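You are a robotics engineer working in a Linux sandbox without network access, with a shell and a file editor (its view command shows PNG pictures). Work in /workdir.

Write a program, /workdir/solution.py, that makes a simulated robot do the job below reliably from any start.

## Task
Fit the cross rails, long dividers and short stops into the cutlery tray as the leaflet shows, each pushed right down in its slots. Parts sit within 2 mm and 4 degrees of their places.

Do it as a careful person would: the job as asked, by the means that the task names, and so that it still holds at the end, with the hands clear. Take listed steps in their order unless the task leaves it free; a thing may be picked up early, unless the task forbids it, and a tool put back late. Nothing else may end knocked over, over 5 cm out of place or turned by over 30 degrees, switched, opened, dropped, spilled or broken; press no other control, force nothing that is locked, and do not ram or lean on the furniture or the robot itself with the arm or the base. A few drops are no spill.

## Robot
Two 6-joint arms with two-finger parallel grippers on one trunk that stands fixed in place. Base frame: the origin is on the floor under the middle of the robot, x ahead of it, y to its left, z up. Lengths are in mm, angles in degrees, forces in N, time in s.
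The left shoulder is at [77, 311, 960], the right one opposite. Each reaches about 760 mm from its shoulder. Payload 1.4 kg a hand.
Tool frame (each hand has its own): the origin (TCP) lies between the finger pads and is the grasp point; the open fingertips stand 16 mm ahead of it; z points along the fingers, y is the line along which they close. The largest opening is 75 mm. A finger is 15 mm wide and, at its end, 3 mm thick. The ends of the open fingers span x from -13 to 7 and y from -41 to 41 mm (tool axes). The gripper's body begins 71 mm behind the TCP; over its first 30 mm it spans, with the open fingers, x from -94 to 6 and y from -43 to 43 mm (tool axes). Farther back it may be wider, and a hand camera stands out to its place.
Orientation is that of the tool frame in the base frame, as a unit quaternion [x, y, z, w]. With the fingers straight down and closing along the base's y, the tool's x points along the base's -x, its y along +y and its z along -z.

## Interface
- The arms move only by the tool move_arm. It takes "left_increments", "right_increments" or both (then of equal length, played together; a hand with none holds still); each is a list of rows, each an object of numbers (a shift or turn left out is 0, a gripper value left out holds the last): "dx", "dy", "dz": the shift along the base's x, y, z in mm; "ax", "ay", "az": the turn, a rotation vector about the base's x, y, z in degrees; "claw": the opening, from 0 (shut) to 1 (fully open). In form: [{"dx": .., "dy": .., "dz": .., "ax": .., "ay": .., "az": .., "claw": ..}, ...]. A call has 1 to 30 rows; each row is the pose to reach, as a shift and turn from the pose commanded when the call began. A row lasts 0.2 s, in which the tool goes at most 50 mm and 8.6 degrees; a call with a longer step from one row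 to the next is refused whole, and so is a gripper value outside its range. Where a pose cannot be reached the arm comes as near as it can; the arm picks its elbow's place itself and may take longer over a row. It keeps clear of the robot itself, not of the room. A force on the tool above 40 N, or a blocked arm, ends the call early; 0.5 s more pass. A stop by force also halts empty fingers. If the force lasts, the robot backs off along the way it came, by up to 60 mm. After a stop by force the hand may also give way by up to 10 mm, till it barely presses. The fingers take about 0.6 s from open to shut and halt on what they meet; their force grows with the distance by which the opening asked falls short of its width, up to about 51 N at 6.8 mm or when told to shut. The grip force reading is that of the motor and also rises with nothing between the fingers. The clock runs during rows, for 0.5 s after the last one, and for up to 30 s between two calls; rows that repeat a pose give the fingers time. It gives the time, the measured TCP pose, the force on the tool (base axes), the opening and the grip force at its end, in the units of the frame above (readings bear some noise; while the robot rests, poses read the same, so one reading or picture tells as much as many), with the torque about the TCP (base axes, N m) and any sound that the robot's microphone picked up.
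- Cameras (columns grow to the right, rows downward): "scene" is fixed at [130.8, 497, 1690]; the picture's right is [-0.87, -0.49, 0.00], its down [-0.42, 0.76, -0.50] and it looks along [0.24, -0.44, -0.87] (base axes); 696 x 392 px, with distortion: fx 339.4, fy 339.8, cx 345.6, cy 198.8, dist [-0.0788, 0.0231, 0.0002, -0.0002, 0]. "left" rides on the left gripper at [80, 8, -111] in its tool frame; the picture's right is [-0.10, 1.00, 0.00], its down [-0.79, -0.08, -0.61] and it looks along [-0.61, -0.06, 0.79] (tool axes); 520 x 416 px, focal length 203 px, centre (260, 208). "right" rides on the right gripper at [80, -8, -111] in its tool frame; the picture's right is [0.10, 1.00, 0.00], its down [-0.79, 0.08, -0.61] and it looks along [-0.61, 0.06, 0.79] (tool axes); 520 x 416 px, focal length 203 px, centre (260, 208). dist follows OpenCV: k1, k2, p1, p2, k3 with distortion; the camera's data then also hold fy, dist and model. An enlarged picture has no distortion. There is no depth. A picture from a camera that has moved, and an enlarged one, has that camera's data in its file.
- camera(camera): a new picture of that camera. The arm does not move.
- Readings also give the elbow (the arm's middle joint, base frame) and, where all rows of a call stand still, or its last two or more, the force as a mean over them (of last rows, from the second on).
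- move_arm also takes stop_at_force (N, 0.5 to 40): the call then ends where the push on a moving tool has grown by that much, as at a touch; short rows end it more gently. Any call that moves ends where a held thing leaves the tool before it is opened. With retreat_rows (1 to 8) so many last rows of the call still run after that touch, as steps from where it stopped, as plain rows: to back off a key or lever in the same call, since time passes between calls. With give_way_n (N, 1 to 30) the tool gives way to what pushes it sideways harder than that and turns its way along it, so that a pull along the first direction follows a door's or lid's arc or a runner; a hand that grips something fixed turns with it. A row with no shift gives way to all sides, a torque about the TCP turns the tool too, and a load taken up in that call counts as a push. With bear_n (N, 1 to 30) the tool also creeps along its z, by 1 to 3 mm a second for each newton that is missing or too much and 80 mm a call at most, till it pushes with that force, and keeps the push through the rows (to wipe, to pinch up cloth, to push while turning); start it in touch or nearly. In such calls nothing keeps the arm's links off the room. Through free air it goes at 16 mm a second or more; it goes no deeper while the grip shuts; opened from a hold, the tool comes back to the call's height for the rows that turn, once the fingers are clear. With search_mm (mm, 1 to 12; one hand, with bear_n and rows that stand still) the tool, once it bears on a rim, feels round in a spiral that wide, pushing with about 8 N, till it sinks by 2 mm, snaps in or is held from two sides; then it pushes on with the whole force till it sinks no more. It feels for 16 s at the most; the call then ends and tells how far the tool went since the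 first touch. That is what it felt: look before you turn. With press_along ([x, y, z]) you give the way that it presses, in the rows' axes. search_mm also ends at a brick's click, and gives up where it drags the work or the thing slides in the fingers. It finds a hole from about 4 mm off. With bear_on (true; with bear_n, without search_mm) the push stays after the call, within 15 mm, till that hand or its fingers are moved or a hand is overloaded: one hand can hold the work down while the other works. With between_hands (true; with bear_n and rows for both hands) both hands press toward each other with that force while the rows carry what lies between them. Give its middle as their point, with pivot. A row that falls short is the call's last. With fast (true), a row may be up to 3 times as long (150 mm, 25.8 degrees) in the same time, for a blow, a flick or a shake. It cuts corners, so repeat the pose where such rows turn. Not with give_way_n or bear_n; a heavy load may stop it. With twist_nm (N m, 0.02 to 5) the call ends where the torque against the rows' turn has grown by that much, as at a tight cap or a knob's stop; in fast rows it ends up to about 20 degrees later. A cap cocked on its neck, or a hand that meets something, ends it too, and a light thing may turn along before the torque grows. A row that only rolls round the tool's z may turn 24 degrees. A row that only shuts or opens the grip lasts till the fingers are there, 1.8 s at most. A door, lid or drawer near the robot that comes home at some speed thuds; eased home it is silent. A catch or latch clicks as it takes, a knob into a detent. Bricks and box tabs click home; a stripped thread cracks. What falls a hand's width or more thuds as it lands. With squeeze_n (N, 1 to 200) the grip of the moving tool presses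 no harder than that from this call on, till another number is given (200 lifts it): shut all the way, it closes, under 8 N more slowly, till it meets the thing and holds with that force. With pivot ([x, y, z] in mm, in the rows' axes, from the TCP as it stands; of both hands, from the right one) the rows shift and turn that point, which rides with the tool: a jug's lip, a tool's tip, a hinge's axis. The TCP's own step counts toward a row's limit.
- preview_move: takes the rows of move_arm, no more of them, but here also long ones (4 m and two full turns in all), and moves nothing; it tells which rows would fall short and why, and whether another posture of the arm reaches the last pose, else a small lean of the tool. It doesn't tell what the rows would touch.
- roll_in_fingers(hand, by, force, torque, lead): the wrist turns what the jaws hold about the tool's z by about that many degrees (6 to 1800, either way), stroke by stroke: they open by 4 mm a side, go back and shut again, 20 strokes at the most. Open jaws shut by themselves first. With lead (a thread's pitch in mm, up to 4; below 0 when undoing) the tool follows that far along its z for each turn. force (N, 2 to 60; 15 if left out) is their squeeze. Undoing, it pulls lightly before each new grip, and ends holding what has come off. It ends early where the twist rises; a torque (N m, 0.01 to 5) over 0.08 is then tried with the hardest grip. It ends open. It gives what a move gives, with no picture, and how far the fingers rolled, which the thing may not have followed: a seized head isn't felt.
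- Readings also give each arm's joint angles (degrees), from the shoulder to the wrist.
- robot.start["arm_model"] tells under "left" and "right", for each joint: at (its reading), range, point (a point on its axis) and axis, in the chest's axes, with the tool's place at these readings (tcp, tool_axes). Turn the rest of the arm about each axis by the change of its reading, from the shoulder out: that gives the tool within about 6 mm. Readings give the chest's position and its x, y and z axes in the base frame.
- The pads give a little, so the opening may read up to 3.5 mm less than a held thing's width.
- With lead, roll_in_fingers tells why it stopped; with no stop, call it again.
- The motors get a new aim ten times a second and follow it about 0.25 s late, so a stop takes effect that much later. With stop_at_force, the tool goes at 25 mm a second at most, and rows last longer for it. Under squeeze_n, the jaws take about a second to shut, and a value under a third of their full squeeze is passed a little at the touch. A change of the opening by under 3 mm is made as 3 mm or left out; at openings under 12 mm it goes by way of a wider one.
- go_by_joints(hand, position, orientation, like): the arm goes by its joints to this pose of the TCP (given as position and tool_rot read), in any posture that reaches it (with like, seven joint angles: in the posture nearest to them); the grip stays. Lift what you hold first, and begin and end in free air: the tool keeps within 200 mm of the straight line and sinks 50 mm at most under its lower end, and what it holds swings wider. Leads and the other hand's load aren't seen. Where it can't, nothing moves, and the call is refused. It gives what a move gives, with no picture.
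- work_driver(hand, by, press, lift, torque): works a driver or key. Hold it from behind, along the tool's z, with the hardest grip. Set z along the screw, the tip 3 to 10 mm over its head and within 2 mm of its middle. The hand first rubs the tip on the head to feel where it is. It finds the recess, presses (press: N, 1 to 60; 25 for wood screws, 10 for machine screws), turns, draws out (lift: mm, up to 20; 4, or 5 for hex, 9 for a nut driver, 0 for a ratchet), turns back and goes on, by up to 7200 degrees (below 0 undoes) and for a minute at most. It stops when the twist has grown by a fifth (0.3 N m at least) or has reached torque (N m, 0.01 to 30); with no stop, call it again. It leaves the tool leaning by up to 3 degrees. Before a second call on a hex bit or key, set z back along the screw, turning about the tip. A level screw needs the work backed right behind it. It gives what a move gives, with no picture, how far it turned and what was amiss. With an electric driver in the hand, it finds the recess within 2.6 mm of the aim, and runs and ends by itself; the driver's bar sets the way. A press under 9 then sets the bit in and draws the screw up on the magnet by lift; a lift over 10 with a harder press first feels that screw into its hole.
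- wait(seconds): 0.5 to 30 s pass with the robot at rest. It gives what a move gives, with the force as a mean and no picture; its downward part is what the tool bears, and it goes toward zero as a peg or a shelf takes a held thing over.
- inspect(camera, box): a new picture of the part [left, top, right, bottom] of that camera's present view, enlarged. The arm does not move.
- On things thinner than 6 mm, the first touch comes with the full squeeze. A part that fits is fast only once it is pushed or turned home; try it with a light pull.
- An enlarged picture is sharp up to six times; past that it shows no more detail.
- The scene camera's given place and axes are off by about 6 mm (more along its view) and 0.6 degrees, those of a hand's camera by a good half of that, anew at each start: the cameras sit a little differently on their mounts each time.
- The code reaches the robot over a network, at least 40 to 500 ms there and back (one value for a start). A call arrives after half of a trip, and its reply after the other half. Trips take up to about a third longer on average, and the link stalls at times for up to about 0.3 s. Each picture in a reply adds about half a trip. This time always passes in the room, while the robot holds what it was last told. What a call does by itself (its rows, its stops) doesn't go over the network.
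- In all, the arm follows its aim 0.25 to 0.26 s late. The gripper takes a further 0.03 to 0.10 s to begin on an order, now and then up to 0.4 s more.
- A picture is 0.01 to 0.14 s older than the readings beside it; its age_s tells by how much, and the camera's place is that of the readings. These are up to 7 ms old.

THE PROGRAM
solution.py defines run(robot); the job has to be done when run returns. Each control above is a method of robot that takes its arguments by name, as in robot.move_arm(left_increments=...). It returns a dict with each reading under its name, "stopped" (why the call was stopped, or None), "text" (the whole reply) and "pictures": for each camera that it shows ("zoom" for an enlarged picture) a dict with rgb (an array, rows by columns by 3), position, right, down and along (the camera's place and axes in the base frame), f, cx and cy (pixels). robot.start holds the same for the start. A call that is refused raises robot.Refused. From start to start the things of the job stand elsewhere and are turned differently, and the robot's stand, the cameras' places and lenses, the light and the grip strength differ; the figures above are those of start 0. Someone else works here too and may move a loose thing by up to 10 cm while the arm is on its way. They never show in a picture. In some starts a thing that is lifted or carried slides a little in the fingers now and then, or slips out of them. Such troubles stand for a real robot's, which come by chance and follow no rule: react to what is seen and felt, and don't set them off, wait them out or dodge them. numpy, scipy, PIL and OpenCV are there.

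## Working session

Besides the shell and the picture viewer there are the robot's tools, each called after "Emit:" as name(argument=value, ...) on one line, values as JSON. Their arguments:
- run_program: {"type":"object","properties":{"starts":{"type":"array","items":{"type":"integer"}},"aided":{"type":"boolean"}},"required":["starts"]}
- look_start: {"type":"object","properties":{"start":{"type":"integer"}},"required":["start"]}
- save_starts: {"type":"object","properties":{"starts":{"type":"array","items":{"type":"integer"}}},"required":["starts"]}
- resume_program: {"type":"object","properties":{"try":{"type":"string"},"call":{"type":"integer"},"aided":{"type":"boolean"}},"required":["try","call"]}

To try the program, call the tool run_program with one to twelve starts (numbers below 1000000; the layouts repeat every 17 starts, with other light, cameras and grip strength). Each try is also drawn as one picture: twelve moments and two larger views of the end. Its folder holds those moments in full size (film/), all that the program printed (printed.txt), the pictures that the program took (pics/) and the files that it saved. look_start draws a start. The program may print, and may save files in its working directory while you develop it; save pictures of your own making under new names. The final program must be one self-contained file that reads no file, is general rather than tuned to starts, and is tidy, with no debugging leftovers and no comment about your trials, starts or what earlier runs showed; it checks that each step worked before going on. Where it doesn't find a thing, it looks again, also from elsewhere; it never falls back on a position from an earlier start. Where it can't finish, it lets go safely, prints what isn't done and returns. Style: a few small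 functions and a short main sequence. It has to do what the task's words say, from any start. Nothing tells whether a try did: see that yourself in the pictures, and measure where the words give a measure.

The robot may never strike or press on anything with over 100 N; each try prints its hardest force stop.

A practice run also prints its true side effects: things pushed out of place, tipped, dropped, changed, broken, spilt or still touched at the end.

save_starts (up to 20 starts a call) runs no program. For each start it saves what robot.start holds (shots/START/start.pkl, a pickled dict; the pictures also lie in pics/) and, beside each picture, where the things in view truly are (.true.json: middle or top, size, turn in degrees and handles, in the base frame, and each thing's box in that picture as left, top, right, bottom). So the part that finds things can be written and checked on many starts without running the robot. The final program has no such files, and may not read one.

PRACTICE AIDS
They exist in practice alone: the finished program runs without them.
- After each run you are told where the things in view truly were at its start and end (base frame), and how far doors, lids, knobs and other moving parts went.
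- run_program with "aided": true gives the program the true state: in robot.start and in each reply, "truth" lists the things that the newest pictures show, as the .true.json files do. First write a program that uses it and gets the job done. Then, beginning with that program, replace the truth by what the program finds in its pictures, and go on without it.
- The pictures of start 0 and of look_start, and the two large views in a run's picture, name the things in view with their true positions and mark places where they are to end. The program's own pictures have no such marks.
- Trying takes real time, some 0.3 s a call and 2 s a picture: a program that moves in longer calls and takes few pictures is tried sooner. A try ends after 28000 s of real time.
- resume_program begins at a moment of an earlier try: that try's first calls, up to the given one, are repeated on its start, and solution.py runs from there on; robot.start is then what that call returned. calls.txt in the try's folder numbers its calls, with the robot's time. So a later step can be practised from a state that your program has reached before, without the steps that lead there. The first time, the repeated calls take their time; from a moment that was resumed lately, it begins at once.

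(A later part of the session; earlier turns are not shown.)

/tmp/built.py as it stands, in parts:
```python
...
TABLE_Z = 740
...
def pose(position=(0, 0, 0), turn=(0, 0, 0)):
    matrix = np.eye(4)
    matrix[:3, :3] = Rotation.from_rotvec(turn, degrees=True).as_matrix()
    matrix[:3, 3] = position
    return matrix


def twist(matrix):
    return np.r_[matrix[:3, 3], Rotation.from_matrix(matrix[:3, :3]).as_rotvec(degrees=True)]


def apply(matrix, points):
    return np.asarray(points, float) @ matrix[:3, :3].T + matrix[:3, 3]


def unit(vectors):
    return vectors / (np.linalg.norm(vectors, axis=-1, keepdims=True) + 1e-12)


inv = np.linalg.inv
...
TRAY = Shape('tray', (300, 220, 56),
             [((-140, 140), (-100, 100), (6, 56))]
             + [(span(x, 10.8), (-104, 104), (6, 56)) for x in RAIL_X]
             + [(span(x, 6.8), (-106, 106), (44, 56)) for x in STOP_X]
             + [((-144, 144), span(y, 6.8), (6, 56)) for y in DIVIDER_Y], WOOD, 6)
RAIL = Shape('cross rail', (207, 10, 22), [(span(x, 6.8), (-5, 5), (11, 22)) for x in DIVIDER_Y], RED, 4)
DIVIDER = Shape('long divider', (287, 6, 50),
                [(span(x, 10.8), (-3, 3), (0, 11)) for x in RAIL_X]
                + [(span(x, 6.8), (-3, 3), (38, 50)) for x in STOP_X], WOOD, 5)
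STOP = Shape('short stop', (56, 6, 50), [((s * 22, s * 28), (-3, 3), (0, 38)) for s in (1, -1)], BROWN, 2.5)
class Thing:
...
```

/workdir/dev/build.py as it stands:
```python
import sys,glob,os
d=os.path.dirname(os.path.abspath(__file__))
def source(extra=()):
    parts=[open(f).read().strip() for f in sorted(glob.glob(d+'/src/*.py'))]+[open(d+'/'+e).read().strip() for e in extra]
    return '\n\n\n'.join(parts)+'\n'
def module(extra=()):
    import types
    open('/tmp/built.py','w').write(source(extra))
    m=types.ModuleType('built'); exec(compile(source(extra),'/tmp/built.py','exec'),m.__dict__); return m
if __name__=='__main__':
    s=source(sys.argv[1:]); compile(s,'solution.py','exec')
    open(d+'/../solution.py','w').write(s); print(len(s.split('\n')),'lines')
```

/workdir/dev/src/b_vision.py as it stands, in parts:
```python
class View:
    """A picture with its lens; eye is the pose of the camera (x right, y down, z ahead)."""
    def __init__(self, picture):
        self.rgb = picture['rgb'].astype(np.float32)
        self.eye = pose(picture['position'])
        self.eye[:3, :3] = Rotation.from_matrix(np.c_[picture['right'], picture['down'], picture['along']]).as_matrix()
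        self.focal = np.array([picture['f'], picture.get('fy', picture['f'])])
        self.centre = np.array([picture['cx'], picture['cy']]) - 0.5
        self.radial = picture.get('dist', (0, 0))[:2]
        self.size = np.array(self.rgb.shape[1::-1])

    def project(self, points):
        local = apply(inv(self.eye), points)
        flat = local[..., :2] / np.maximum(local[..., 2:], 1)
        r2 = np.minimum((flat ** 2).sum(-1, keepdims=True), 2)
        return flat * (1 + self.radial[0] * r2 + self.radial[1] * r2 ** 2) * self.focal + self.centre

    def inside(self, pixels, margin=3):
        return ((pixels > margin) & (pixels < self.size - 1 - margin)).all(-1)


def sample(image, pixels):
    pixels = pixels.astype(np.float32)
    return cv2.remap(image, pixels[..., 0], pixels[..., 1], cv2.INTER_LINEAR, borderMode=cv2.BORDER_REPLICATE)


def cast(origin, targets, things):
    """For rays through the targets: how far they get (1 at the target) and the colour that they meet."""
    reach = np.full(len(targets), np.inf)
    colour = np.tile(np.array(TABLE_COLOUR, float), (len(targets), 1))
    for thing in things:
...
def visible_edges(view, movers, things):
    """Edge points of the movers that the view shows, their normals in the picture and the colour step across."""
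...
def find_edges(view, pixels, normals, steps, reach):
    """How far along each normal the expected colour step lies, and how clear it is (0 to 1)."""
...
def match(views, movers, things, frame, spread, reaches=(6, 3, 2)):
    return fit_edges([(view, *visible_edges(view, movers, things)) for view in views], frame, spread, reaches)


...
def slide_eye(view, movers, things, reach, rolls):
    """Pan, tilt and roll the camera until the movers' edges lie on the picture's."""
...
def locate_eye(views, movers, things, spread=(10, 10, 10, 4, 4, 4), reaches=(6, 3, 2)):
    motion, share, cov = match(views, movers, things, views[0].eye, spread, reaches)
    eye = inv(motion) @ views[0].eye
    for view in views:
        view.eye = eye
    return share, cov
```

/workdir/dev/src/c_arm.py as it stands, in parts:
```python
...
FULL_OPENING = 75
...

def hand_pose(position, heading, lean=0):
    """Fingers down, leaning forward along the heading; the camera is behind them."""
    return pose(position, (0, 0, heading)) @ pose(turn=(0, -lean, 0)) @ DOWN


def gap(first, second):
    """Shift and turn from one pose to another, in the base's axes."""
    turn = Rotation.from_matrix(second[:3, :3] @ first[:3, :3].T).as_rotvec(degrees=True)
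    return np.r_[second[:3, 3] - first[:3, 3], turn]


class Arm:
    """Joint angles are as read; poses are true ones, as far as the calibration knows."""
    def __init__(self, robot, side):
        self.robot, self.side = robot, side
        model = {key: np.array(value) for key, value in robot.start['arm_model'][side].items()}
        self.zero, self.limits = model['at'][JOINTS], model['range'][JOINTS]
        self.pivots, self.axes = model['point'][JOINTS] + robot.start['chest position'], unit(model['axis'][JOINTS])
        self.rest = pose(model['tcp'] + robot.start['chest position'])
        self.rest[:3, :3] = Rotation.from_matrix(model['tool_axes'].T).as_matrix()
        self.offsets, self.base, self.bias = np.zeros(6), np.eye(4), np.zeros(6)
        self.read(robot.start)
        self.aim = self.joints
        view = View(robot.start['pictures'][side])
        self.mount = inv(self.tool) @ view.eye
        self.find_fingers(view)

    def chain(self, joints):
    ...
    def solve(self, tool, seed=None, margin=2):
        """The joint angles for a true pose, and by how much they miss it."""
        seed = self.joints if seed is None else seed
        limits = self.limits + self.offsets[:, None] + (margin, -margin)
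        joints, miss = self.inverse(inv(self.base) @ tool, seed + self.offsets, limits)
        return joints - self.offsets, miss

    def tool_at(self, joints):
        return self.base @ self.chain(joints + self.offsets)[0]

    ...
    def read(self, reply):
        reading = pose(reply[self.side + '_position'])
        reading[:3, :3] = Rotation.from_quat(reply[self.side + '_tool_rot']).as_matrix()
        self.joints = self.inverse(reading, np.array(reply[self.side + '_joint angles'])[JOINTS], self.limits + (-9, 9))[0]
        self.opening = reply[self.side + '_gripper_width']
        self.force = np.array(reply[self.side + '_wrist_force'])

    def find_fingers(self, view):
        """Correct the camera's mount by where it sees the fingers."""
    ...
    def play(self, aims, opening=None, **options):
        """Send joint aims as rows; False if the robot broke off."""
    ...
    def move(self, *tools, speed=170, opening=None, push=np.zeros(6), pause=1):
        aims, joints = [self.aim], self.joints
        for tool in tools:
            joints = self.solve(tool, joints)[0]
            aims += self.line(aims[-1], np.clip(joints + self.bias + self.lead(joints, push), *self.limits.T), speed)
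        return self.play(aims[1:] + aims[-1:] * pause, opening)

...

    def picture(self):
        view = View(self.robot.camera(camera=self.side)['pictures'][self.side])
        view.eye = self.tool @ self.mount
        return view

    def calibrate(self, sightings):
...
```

View /tmp/m.png

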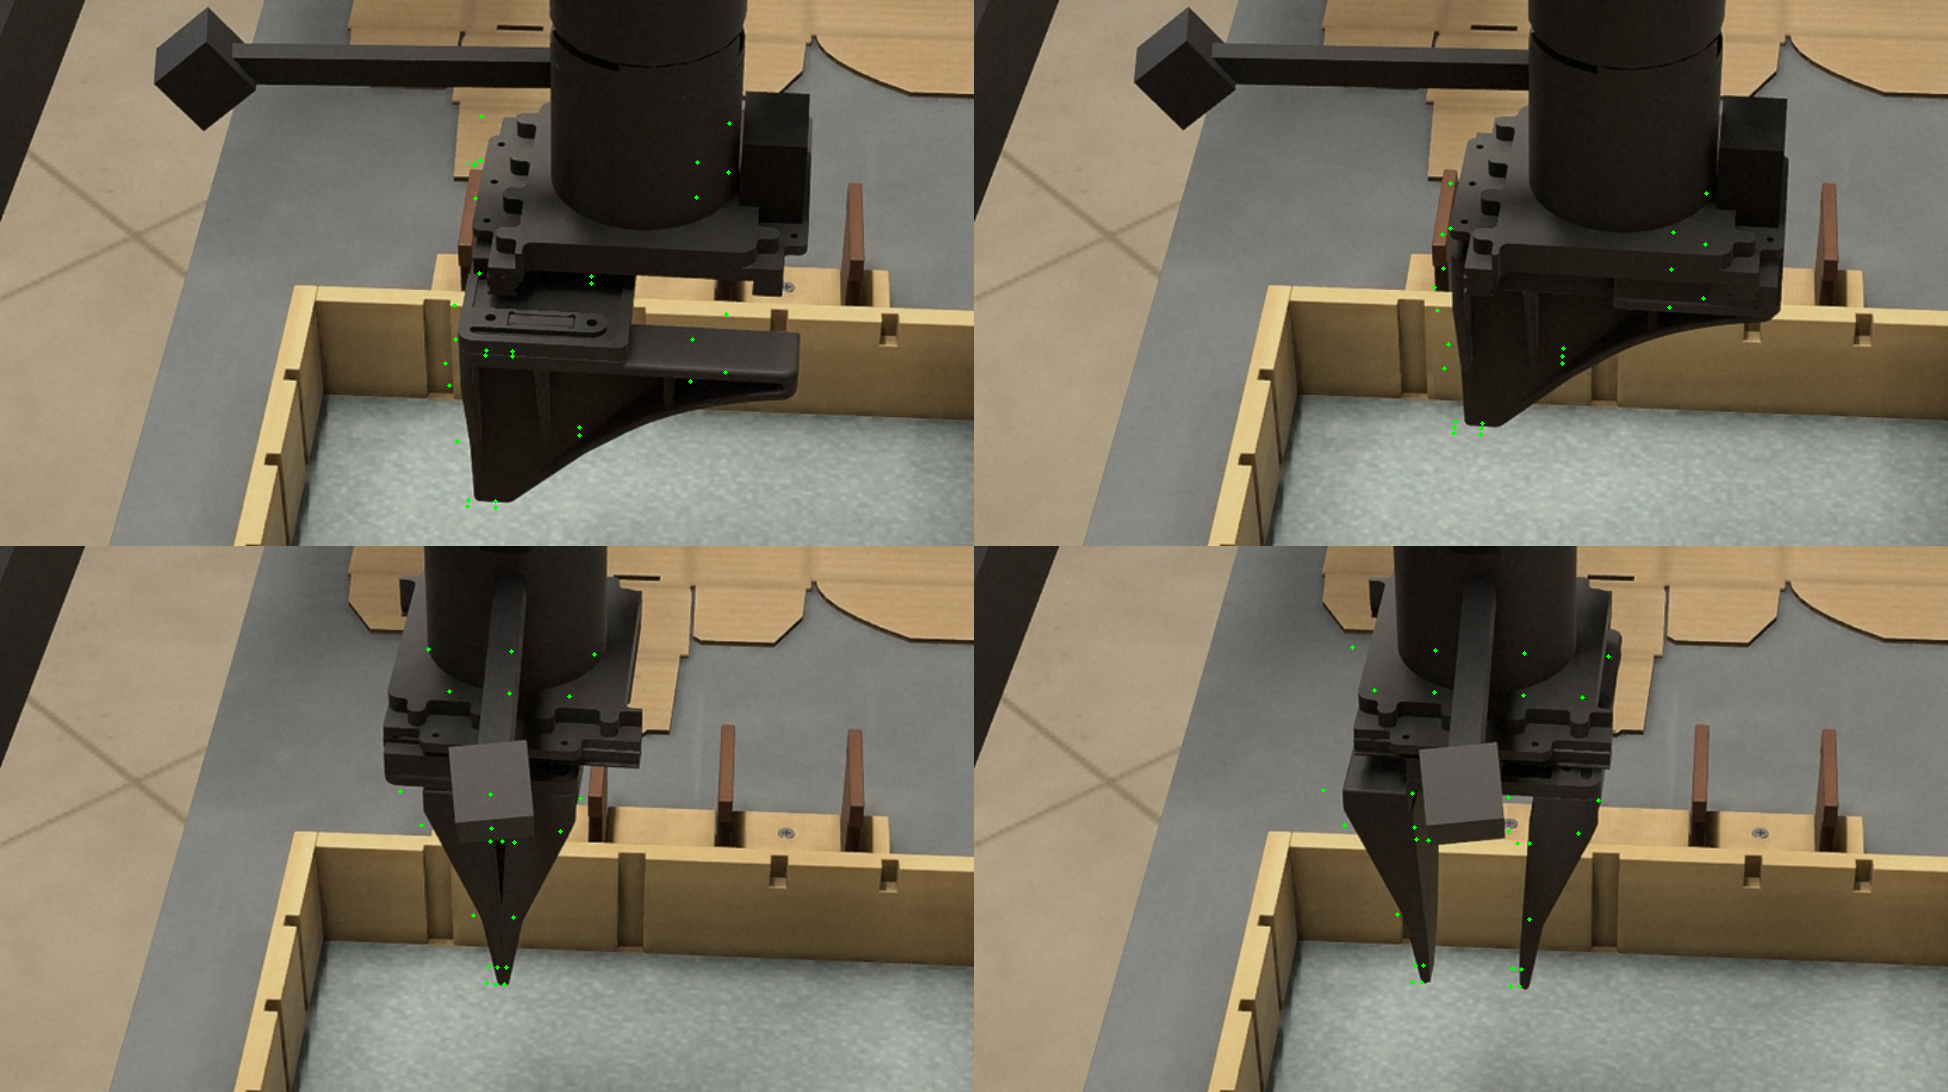

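```bash
cd /workdir/dev/src && python3 - <<'E'
p='b_vision.py'
s=open(p).read()
s=s.replace("""        self.size = np.array(self.rgb.shape[1::-1])
""","""        self.size = np.array(self.rgb.shape[1::-1])
        self.free = np.ones(self.rgb.shape[:2], np.uint8)
""")
s=s.replace("""    def inside(self, pixels, margin=3):
        return ((pixels > margin) & (pixels < self.size - 1 - margin)).all(-1)
""","""    def inside(self, pixels, margin=3):
        columns, rows = np.moveaxis(np.clip(pixels, 0, self.size - 1).astype(int), -1, 0)
        return ((pixels > margin) & (pixels < self.size - 1 - margin)).all(-1) & (self.free[rows, columns] > 0)

    def hide(self, lumps):
        \"\"\"Leave out what lies behind these convex lumps of the robot.\"\"\"
        for lump in lumps:
            lump = lump[apply(inv(self.eye), lump)[:, 2] > 25]
            if len(lump) > 2:
                hull = cv2.convexHull(self.project(lump).astype(np.int32))
                cv2.fillConvexPoly(self.free, hull, 0)
                cv2.polylines(self.free, [hull], True, 0, 5)
""")
open(p,'w').write(s)
p='c_arm.py'
s=open(p).read()
s=s.replace("""def hand_pose(""",'''def corners(xs, ys, zs):
    return np.stack(np.meshgrid(xs, ys, zs), -1).reshape(-1, 3).astype(float)


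FINGER = [corners((-4, 5), (0, 3), 16), corners((-31, 7), (0, 6.5), -15), corners((-58, 7), (0, 16), -35),
          corners((-94, 7), (0, 22), -46), corners((-94, 7), (0, 28), -70)]
PALM = corners((-94, 6), (-43, 43), (-71, -101))
WRIST = corners((-75, -13), (-31, 31), (-101, -170))
CAMERA = corners((68, 98), (-22, 22), (-103, -133))


def hand_lumps(opening):
    """The hand as convex lumps, in the tool's frame."""
    fingers = [(np.vstack(pair) + (0, opening / 2, 0)) * (1, sign, 1) for pair in zip(FINGER, FINGER[1:]) for sign in (1, -1)]
    return fingers + [PALM, WRIST, CAMERA]


def hand_pose(''',1)
s=s.replace('''    def picture(self):
        view = View(self.robot.camera(camera=self.side)['pictures'][self.side])
        view.eye = self.tool @ self.mount
        return view
''','''    def settle(self, tool, within=0.6, tries=5):
        """Work the soft joints' lag off, till the tool rests at this pose."""
        goal = self.solve(tool)[0]
        for _ in range(tries):
            if np.linalg.norm(gap(self.tool, self.tool_at(goal)) * (1, 1, 0.5, 1, 1, 2)) < within:
                break
            self.play([self.aim + goal - self.joints] * 2)

    def lumps(self):
        return [apply(self.tool, lump) for lump in hand_lumps(self.opening)]

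    def picture(self):
        view = View(self.robot.camera(camera=self.side)['pictures'][self.side])
        view.eye = self.tool @ self.mount
        view.hide(self.lumps())
        return view

    def zoom(self, point, times):
        """An enlarged picture round a point; None if the point is out of view."""
        self.lens.eye = self.tool @ self.mount
        view = enlarge(self.robot, self.side, self.lens, point, times)
        view.hide(self.lumps())
        return view
''')
s=s.replace("""        view = View(robot.start['pictures'][side])
        self.mount = inv(self.tool) @ view.eye
        self.find_fingers(view)
""","""        self.lens = View(robot.start['pictures'][side])
        self.mount = inv(self.tool) @ self.lens.eye
        self.find_fingers(self.lens)
""")
open(p,'w').write(s)
open('b_vision.py','a').write('''

def enlarge(robot, camera, view, point, times):
    half = view.size / times / 2
    middle = np.clip(view.project(point), half, view.size - half)
    zoomed = View(robot.inspect(camera=camera, box=np.r_[middle - half, middle + half].astype(int).tolist())['pictures']['zoom'])
    zoomed.eye = view.eye
    return zoomed
''')
E
cat > d_cell.py <<'E'
SAFE_Z = TABLE_Z + 150


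def yaw(place):
    return np.degrees(np.arctan2(place[1, 0], place[0, 0]))


def level(place, z=None):
    return pose((*place[:2, 3], place[2, 3] if z is None else z), (0, 0, yaw(place)))


def raised(place, height):
    return pose((0, 0, height)) @ place


def viewpoint(arm, target, heading, lean, distance):
    """The tool pose at which the camera has the target in the free part of its picture."""
    tool = hand_pose((0, 0, 0), heading, lean)
    return pose(target - apply(tool @ arm.mount, distance * unit(np.array([0, -0.45, 1])))) @ tool


def viewpoints(arm, target, distances):
    """Reachable poses for looking at the target, each with its joint angles."""
    bearing = np.degrees(np.arctan2(*(target - arm.pivots[0])[1::-1]))
    found = []
    for distance in distances:
        for lean in (0, 15, 30):
            for turn in (0, -40, 40, -80, 80):
                tool = viewpoint(arm, target, bearing + turn, lean, distance)
                points = apply(tool, np.vstack(hand_lumps(FULL_OPENING)))
                if points[:, 2].min() > SAFE_Z - 40 and points[:, 0].min() > 170:
                    joints, miss = arm.solve(tool, arm.zero, margin=12)
                    if miss < 1:
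                        found.append((tool, joints))
    return found


class Cell:
    """What is known of the tray and the parts, and the arms that look at them."""

    def __init__(self, robot):
        self.robot = robot
        self.arms = [Arm(robot, side) for side in ('left', 'right')]
        self.tray, self.loose, self.fitted = None, [], []

    @property
    def things(self):
        return [self.tray] + self.fitted + self.loose

    def other(self, arm):
        return self.arms[arm is self.arms[0]]

    def travel(self, arm, tool, opening=None):
        """Up, across and down."""
        height = max(SAFE_Z, tool[2, 3])
        way = [raised(arm.tool, SAFE_Z - arm.tool[2, 3])] if arm.tool[2, 3] < SAFE_Z - 20 else []
        way += [raised(tool, height - tool[2, 3])] if height > tool[2, 3] + 20 else []
        return arm.move(*way, tool, opening=opening, pause=2)

    def park(self, arm):
        side = np.sign(arm.pivots[0, 1])
        self.travel(arm, hand_pose((270, 420 * side, TABLE_Z + 250), 0))

    def calibrate(self, arm):
        """Look at the tray from well-spread postures and fit the arm's model to what the camera saw."""
        options = viewpoints(arm, raised(self.tray.pose, 30)[:3, 3], (260, 330))
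        sightings = []
        for _ in range(8):
            seen = [joints for joints, _ in sightings]
            index = int(np.argmax([min(np.linalg.norm(joints - q) for q in seen) for _, joints in options])) if seen else 0
            self.travel(arm, options.pop(index)[0], FULL_OPENING)
            view = arm.picture()
            slide_eye(view, [self.tray], self.things, 3 if seen else 8, (-2, 0, 2) if seen else (-6, -3, 0, 3, 6))
            locate_eye([view], [self.tray], self.things, reaches=(10, 6, 3))
            share = locate_eye([view], [self.tray], self.things, reaches=(3, 2))[0]
            debug('calibrate', view, [self.tray], self.things, share=share, joints=arm.joints, moved=gap(arm.tool @ arm.mount, view.eye))
            if share > 0.5:
                sightings.append((arm.joints, view.eye))
                miss = arm.calibrate(sightings)
                print('miss', miss, arm.offsets, twist(arm.base))
            if len(sightings) == 4 or not options:
                return

    def see_tray(self, arm, views):
        """Shifts along the table count as the tray's, all else as the arm's error."""
        movers = [self.tray] + self.fitted
        motion, share, cov = match(views, movers, self.things, self.tray.pose, (5, 5, 2, 0.5, 0.5, 1))
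        seen = motion @ self.tray.pose
        if share > 0.45:
            shift = level(seen, TABLE_Z) @ inv(self.tray.pose)
            for thing in movers:
                thing.pose = shift @ thing.pose
            correction = self.tray.pose @ inv(seen)
            arm.base = correction @ arm.base
            for view in views:
                view.eye = correction @ view.eye
        debug('tray', views[0], movers, self.things, share=share, moved=twist(inv(self.tray.pose) @ motion @ self.tray.pose), sd=np.sqrt(np.diag(cov)))
        return share

    def see_part(self, part, views, spread, frame=None):
        frame = part.pose if frame is None else frame
        motion, share, cov = match(views, [part], self.things, frame, spread)
        if share > 0.4:
            part.pose = motion @ part.pose
        debug('part', views[-1], [part], self.things, share=share, moved=twist(inv(frame) @ motion @ frame), sd=np.sqrt(np.diag(cov)))
        return share
E
cat > ../dbg.py <<'E'
import pickle
np.set_printoptions(precision=2, suppress=True, linewidth=220)
COUNT = [0]
LOG = []


def overlay(view, movers, things, scale=1.5):
    im = cv2.resize(view.rgb.astype(np.uint8)[:, :, ::-1], None, fx=scale, fy=scale, interpolation=cv2.INTER_CUBIC)
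    pts, nor, st = visible_edges(view, movers, things)
    if len(pts) == 0:
        return im
    px = view.project(pts)
    g_, w = find_edges(view, px, nor, st, 2)
    for p, g, c in zip(px, g_, w):
        q = ((p + 0.5) * scale - 0.5) * 16
        cv2.circle(im, (int(q[0]), int(q[1])), 16, (0, 255, 0) if abs(g) < 1.2 and c > .1 else (255, 0, 255), -1, cv2.LINE_AA, 4)
    return im


def debug(tag, view=None, movers=None, things=None, **values):
    name = ''
    if view is not None:
        COUNT[0] += 1
        name = 'd%03d_%s.jpg' % (COUNT[0], tag)
        cv2.imwrite(name, overlay(view, movers, things))
    print('[%d]' % CALLS[0], name or tag, *['%s=%s' % (k, np.round(v, 2) if not isinstance(v, str) else v) for k, v in values.items()])


CALLS = [0]


class Logged:
    def __init__(self, robot):
        self._robot, self.start, self.Refused, self.last = robot, robot.start, robot.Refused, robot.start
        self.truth = robot.start.get('truth')

    def __getattr__(self, name):
        def call(**kw):
            CALLS[0] += 1
            reply = getattr(self._robot, name)(**kw)
            self.truth = reply.get('truth') or self.truth
            if 'time' in reply:
                self.last = reply
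                extra = [l for l in reply['text'].split('\n') if l and not l.startswith(('left', 'right', 'time', 'chest', 'truth'))]
                if extra or reply['stopped']:
                    print('[%d] NOTE' % CALLS[0], reply['stopped'], extra)
            return reply
        return call


_play = Arm.play


def logged_play(self, aims, opening=None, **kw):
    before = (self.aim, self.joints)
    ok = _play(self, aims, opening, **kw)
    LOG.append((CALLS[0], self.side, before, np.array(aims), self.joints, self.force, self.opening))
    return ok


Arm.play = logged_play


def truth_things(th):
    S = {'cutlery tray': (TRAY, 90), 'cross rail': (RAIL, 0), 'long divider': (DIVIDER, 90), 'short stop': (STOP, 0)}
    th = th['things'] if isinstance(th, dict) else th
    return [Thing(S[t['name']][0], pose((t['centre'][0], t['centre'][1], t['foot_top_z'][0]), (0, 0, t['yaw'] + S[t['name']][1]))) for t in th if t['name'] in S]
E
cat > ../exp1.py <<'E'
def run(robot):
    robot = Logged(robot)
    try:
        main(robot)
    finally:
        pickle.dump(LOG, open('log.pkl', 'wb'))


def main(robot):
    cell = Cell(robot)
    things = truth_things(robot.truth)
    cell.tray = [t for t in things if t.shape is TRAY][0]
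    cell.loose = [t for t in things if t.shape is not TRAY]
    left, arm = cell.arms
    cell.park(left)
    cell.calibrate(arm)
    part = max([t for t in cell.loose if t.shape is RAIL], key=lambda t: t.pose[1, 3])
    grip = hand_pose((-26, 0, 24), 0, 0)
    cell.travel(arm, raised(part.pose @ grip, 70), 75)
    view = arm.picture()
    cell.see_tray(arm, [view]); cell.see_part(part, [view], (8, 8, 3, .3, .3, 2))
    rng = np.random.default_rng(0)
    for k in range(24):
        arm.play([arm.aim + rng.choice([-1, 1], 6) * rng.uniform(0.2, 1.2, 6) * (.6, .6, .6, 1, 1, 1) * (1 if k % 2 == 0 else 0) + (k % 2) * (a0 - arm.aim if k else 0)] * 2) if k else None
        if k == 0: a0 = arm.aim
    goal = raised(part.pose @ grip, 30)
    arm.move(goal, opening=28); arm.settle(goal)
    view = arm.picture()
    cell.see_tray(arm, [view]); cell.see_part(part, [view], (3, 3, 2, .3, .3, 1))
    goal = part.pose @ grip
    arm.move(goal, speed=60); debug('down', miss=gap(goal, arm.tool)); arm.settle(goal); debug('settled', miss=gap(goal, arm.tool))
    arm.grip(0)
    debug('shut', miss=gap(goal, arm.tool), w=arm.opening, f=robot.last['right_grasp_force'])
    view = arm.picture()
    cell.see_tray(arm, [view]); cell.see_part(part, [view], (2, 2, 1, .3, .3, 1))
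    hold = inv(arm.tool) @ part.pose
    debug('hold', off=twist(hold @ grip))
    arm.move(raised(arm.tool, 25), speed=50)
    seat = pose((-10, 0, 6), (0, 0, 90))
    cell.travel(arm, cell.tray.pose @ raised(seat, 60) @ inv(hold))

    def look():
        nonlocal hold
        part.pose = arm.tool @ hold
        view = arm.picture()
        before = arm.tool
        cell.see_tray(arm, [view])
        part.pose = arm.tool @ hold
        cell.see_part(part, [view], (2, 1, 1, .3, 1, .5), part.pose @ grip)
        hold = inv(arm.tool) @ part.pose
        debug('hold', off=twist(hold @ grip))

    def state(tag):
        e = inv(cell.tray.pose @ seat) @ arm.tool @ hold
        ends = apply(e, [(-103.5, 0, 0), (103.5, 0, 0)])
        debug(tag, x=e[0, 3], y=ends[:, 1], h=ends[:, 2], roll=twist(e)[3], F=arm.force)

    look()
    for y0, x0 in ((2.5, 1.75), (-2.5, 1.75), (2.5, 0)):
        for _ in range(2):
            goal = cell.tray.pose @ seat @ pose((x0, y0, 54)) @ inv(hold)
            arm.move(goal, speed=40); arm.settle(goal); look(); state('hover')
        arm.bias = arm.aim - arm.joints
        S = cell.tray.pose @ seat
        def press(x, y, h, f):
            tool = S @ pose((x, y, h)) @ inv(hold)
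            force = np.array([0, 0, -f])
            arm.move(tool, speed=15, push=np.r_[force, np.cross(S[:3, 3] - tool[:3, 3], force)])
        press(x0, y0, 50, 2); state('press 2')
        press(x0, y0, 50, 4); state('press 4'); look(); state('seen')
        for k in range(1, 7):
            press(x0, y0 - np.sign(y0) * 3 * k, 50, 4); state('drag %d' % (3 * k))
        look(); state('seen')
        for k in range(1, 5):
            press(x0 - 4 * k, 0, 50, 4); state('push %d' % (4 * k))
        look(); state('seen')
        arm.move(S @ pose((0, 0, 65)) @ inv(hold), speed=40)
        look(); state('out')
E
cd /workdir; python3 dev/build.py dbg.py exp1.py
```

```text
724 lines
```

Emit:
run_program(starts=[5], aided=true)

```text
start 5: the program ran to its end; ended at 294 s after 145 calls; force stops 0; side effects: cutlery rail0 is still touched; picture: runs/009_start5/film.png
truly, at the start (base frame, mm): cutlery tray middle [445.0, 35.0, 768.0], turned -90.0 degrees; cross rail middle [445.0, -120.0, 756.0], turned 0.0 degrees; cross rail middle [445.0, -160.0, 756.0], turned 0.0 degrees; long divider middle [445.0, -200.0, 770.0], turned -90.0 degrees; long divider middle [445.0, -240.0, 770.0], turned -90.0 degrees; long divider middle [434.0, -307.0, 765.0], turned -87.0 degrees; short stop middle [363.0, 207.0, 770.0], turned -90.0 degrees; short stop middle [418.0, 207.0, 770.0], turned -90.0 degrees; short stop middle [473.0, 207.0, 770.0], turned -90.0 degrees; short stop middle [528.0, 207.0, 770.0], turned -90.0 degrees; brown mailer right inner wall middle [395.0, 334.0, 741.0], turned to 0.0 degrees (shut 90.0, open 0.0); brown mailer right wall top middle [395.0, 367.0, 741.0], turned to 0.0 degrees (shut 90.0, open 0.0); brown mailer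 right front ear middle [309.0, 410.0, 741.0], turned to -0.0 degrees (shut 90.0, open 0.0); brown mailer right outer wall middle [395.0, 401.0, 741.0], turned to -0.0 degrees (shut 90.0, open 0.0); brown mailer right back ear middle [481.0, 410.0, 741.0], turned to 0.0 degrees (shut 90.0, open 0.0)
truly, at the end (base frame, mm): cutlery tray middle [445.0, 35.0, 768.0], turned -90.0 degrees; cross rail middle [453.0, 55.0, 822.0], turned 91.0 degrees; cross rail middle [445.0, -160.0, 756.0], turned 0.0 degrees; long divider middle [445.0, -200.0, 770.0], turned -90.0 degrees; long divider middle [445.0, -240.0, 770.0], turned -90.0 degrees; long divider middle [434.0, -307.0, 765.0], turned -87.0 degrees; short stop middle [363.0, 207.0, 770.0], turned -90.0 degrees; short stop middle [418.0, 207.0, 770.0], turned -90.0 degrees; short stop middle [473.0, 207.0, 770.0], turned -90.0 degrees; short stop middle [528.0, 207.0, 770.0], turned -90.0 degrees; brown mailer right front ear middle [309.0, 410.0, 741.0], turned to -0.0 degrees (shut 90.0, open 0.0); brown mailer front wall middle [308.0, 520.0, 741.0], turned to 0.0 degrees (shut 90.0, open 0.0); brown mailer right outer wall middle [395.0, 401.0, 741.0], turned to -0.0 degrees (shut 90.0, open 0.0); brown mailer right wall top middle [395.0, 367.0, 741.0], turned to 0.0 degrees (shut 90.0, open 0.0); brown mailer right inner wall middle [395.0, 334.0, 741.0], turned to 0.0 degrees (shut 90.0, open 0.0); brown mailer middle [395.0, 520.0, 741.0], turned -90.0 degrees
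truly, parts that move: brown mailer right inner wall turns from 90 (shut) to 0 (open) degrees: 0 at the start, 0 to 0 on the way, 0 at the end; brown mailer right wall top turns from 90 (shut) to 0 (open) degrees: 0 at the start, 0 to 0 on the way, 0 at the end; brown mailer right front ear turns from 90 (shut) to 0 (open) degrees: -0 at the start, -0 to -0 on the way, -0 at the end; brown mailer right outer wall turns from 90 (shut) to 0 (open) degrees: -0 at the start, -0 to -0 on the way, -0 at the end; brown mailer right back ear turns from 90 (shut) to 0 (open) degrees: 0 at the start, 0 to 0 on the way, 0 at the end; brown mailer front wall turns from 90 (shut) to 0 (open) degrees: 0 at the start, 0 to 0 on the way, 0 at the end
]
[128] hold off=[ 1.14  0.06  0.28  0.37 -2.64  0.13]
[128] hover x=1.62 y=[0.39 0.19] h=[55.36 56.85] roll=-0.74 F=[-0.4 -1.3 -0.9]
[129] press 2 x=2.62 y=[2.41 2.14] h=[48.65 50.44] roll=-0.01 F=[1.8 2.9 2.2]
[130] press 4 x=2.69 y=[4.16 3.81] h=[47.28 49.05] roll=0.64 F=[-1.9 -0.6  2.1]
[131] d041_tray.jpg share=0.82 moved=[-0.48 -0.66 -0.63  0.04  0.12 -0.06] sd=[0.11 0.07 0.08 0.07 0.06 0.03]
[131] d042_part.jpg share=0.4 moved=[-0.01 -0.06  0.06  0.   -0.01  0.09] sd=[0.28 0.28 0.64 0.3  0.61 0.32]
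[131] hold off=[ 1.14  0.06  0.28  0.37 -2.64  0.13]
[131] seen x=3.37 y=[3.69 3.54] h=[47.95 49.59] roll=0.53 F=[-1.9 -0.6  2.1]
[132] drag 3 x=7.82 y=[-2.35 -2.36] h=[43.04 48.81] roll=-0.29 F=[-0.8 -0.9  2.9]
[133] drag 6 x=9.9 y=[-6.41 -5.7 ] h=[40.59 48.68] roll=-0.93 F=[-1.9 -1.   2.2]
[134] drag 9 x=9.18 y=[-6.89 -6.18] h=[40.59 48.68] roll=-0.93 F=[0.3 0.5 2.3]
[135] drag 12 x=7.46 y=[-6.42 -5.21] h=[40.18 48.3 ] roll=-0.44 F=[-1.3  0.3  1. ]
[136] drag 15 x=7.21 y=[-6.72 -5.49] h=[39.56 48.54] roll=-0.52 F=[1.4 1.8 2.4]
[137] drag 18 x=5.71 y=[-6.67 -4.97] h=[39.4  47.82] roll=0.12 F=[-1.3 -0.7  1. ]
[138] d043_tray.jpg share=0.77 moved=[ 1.72 -2.7   0.15 -0.26 -0.03 -0.17] sd=[0.09 0.07 0.08 0.06 0.05 0.03]
[138] d044_part.jpg share=0.41 moved=[ 0.25 -0.01 -0.17 -0.   -0.13  0.05] sd=[0.39 0.24 0.81 0.3  0.84 0.24]
[138] hold off=[ 1.39  0.05  0.12  0.37 -2.77  0.18]
[138] seen x=7.97 y=[-5.19 -3.09] h=[38.82 48.64] roll=0.16 F=[-1.3 -0.7  1. ]
[139] push 4 x=8.64 y=[-0.95  0.54] h=[39.42 48.33] roll=0.24 F=[-0.2 -0.7  2.2]
[140] push 8 x=5.54 y=[ 0.26 -0.03] h=[40.03 48.36] roll=0.39 F=[0.4 1.9 2.1]
[141] push 12 x=4.69 y=[ 0.19 -0.04] h=[38.77 48.28] roll=0.07 F=[2.  3.  2.2]
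[142] push 16 x=-0.47 y=[0.46 0.8 ] h=[40.04 46.62] roll=0.07 F=[1.8 1.4 1.7]
[143] d045_tray.jpg share=0.87 moved=[-0.37  0.17  0.32 -0.04  0.09 -0.08] sd=[0.1  0.07 0.08 0.06 0.06 0.03]
[143] d046_part.jpg share=0.42 moved=[-0.11  0.01  0.14  0.   -0.2   0.03] sd=[0.2  0.26 0.63 0.3  0.82 0.29]
[143] hold off=[ 1.28  0.06  0.25  0.37 -2.97  0.21]
[143] seen x=-0.49 y=[0.06 0.59] h=[39.22 46.69] roll=-0.02 F=[1.8 1.4 1.7]
[145] d047_tray.jpg share=0.85 moved=[-0.01  3.38  0.23  0.36 -0.36  0.21] sd=[0.11 0.09 0.09 0.07 0.07 0.04]
[145] d048_part.jpg share=0.49 moved=[ 0.04  0.04 -0.06  0.01 -0.3  -0.13] sd=[0.21 0.22 0.6  0.29 0.72 0.2 ]
[145] hold off=[ 1.32  0.1   0.19  0.39 -3.27  0.09]
[145] out x=20.93 y=[-19.85 -18.67] h=[54.33 75.29] roll=-4.77 F=[-0.6 -1.5 -1.1]
```

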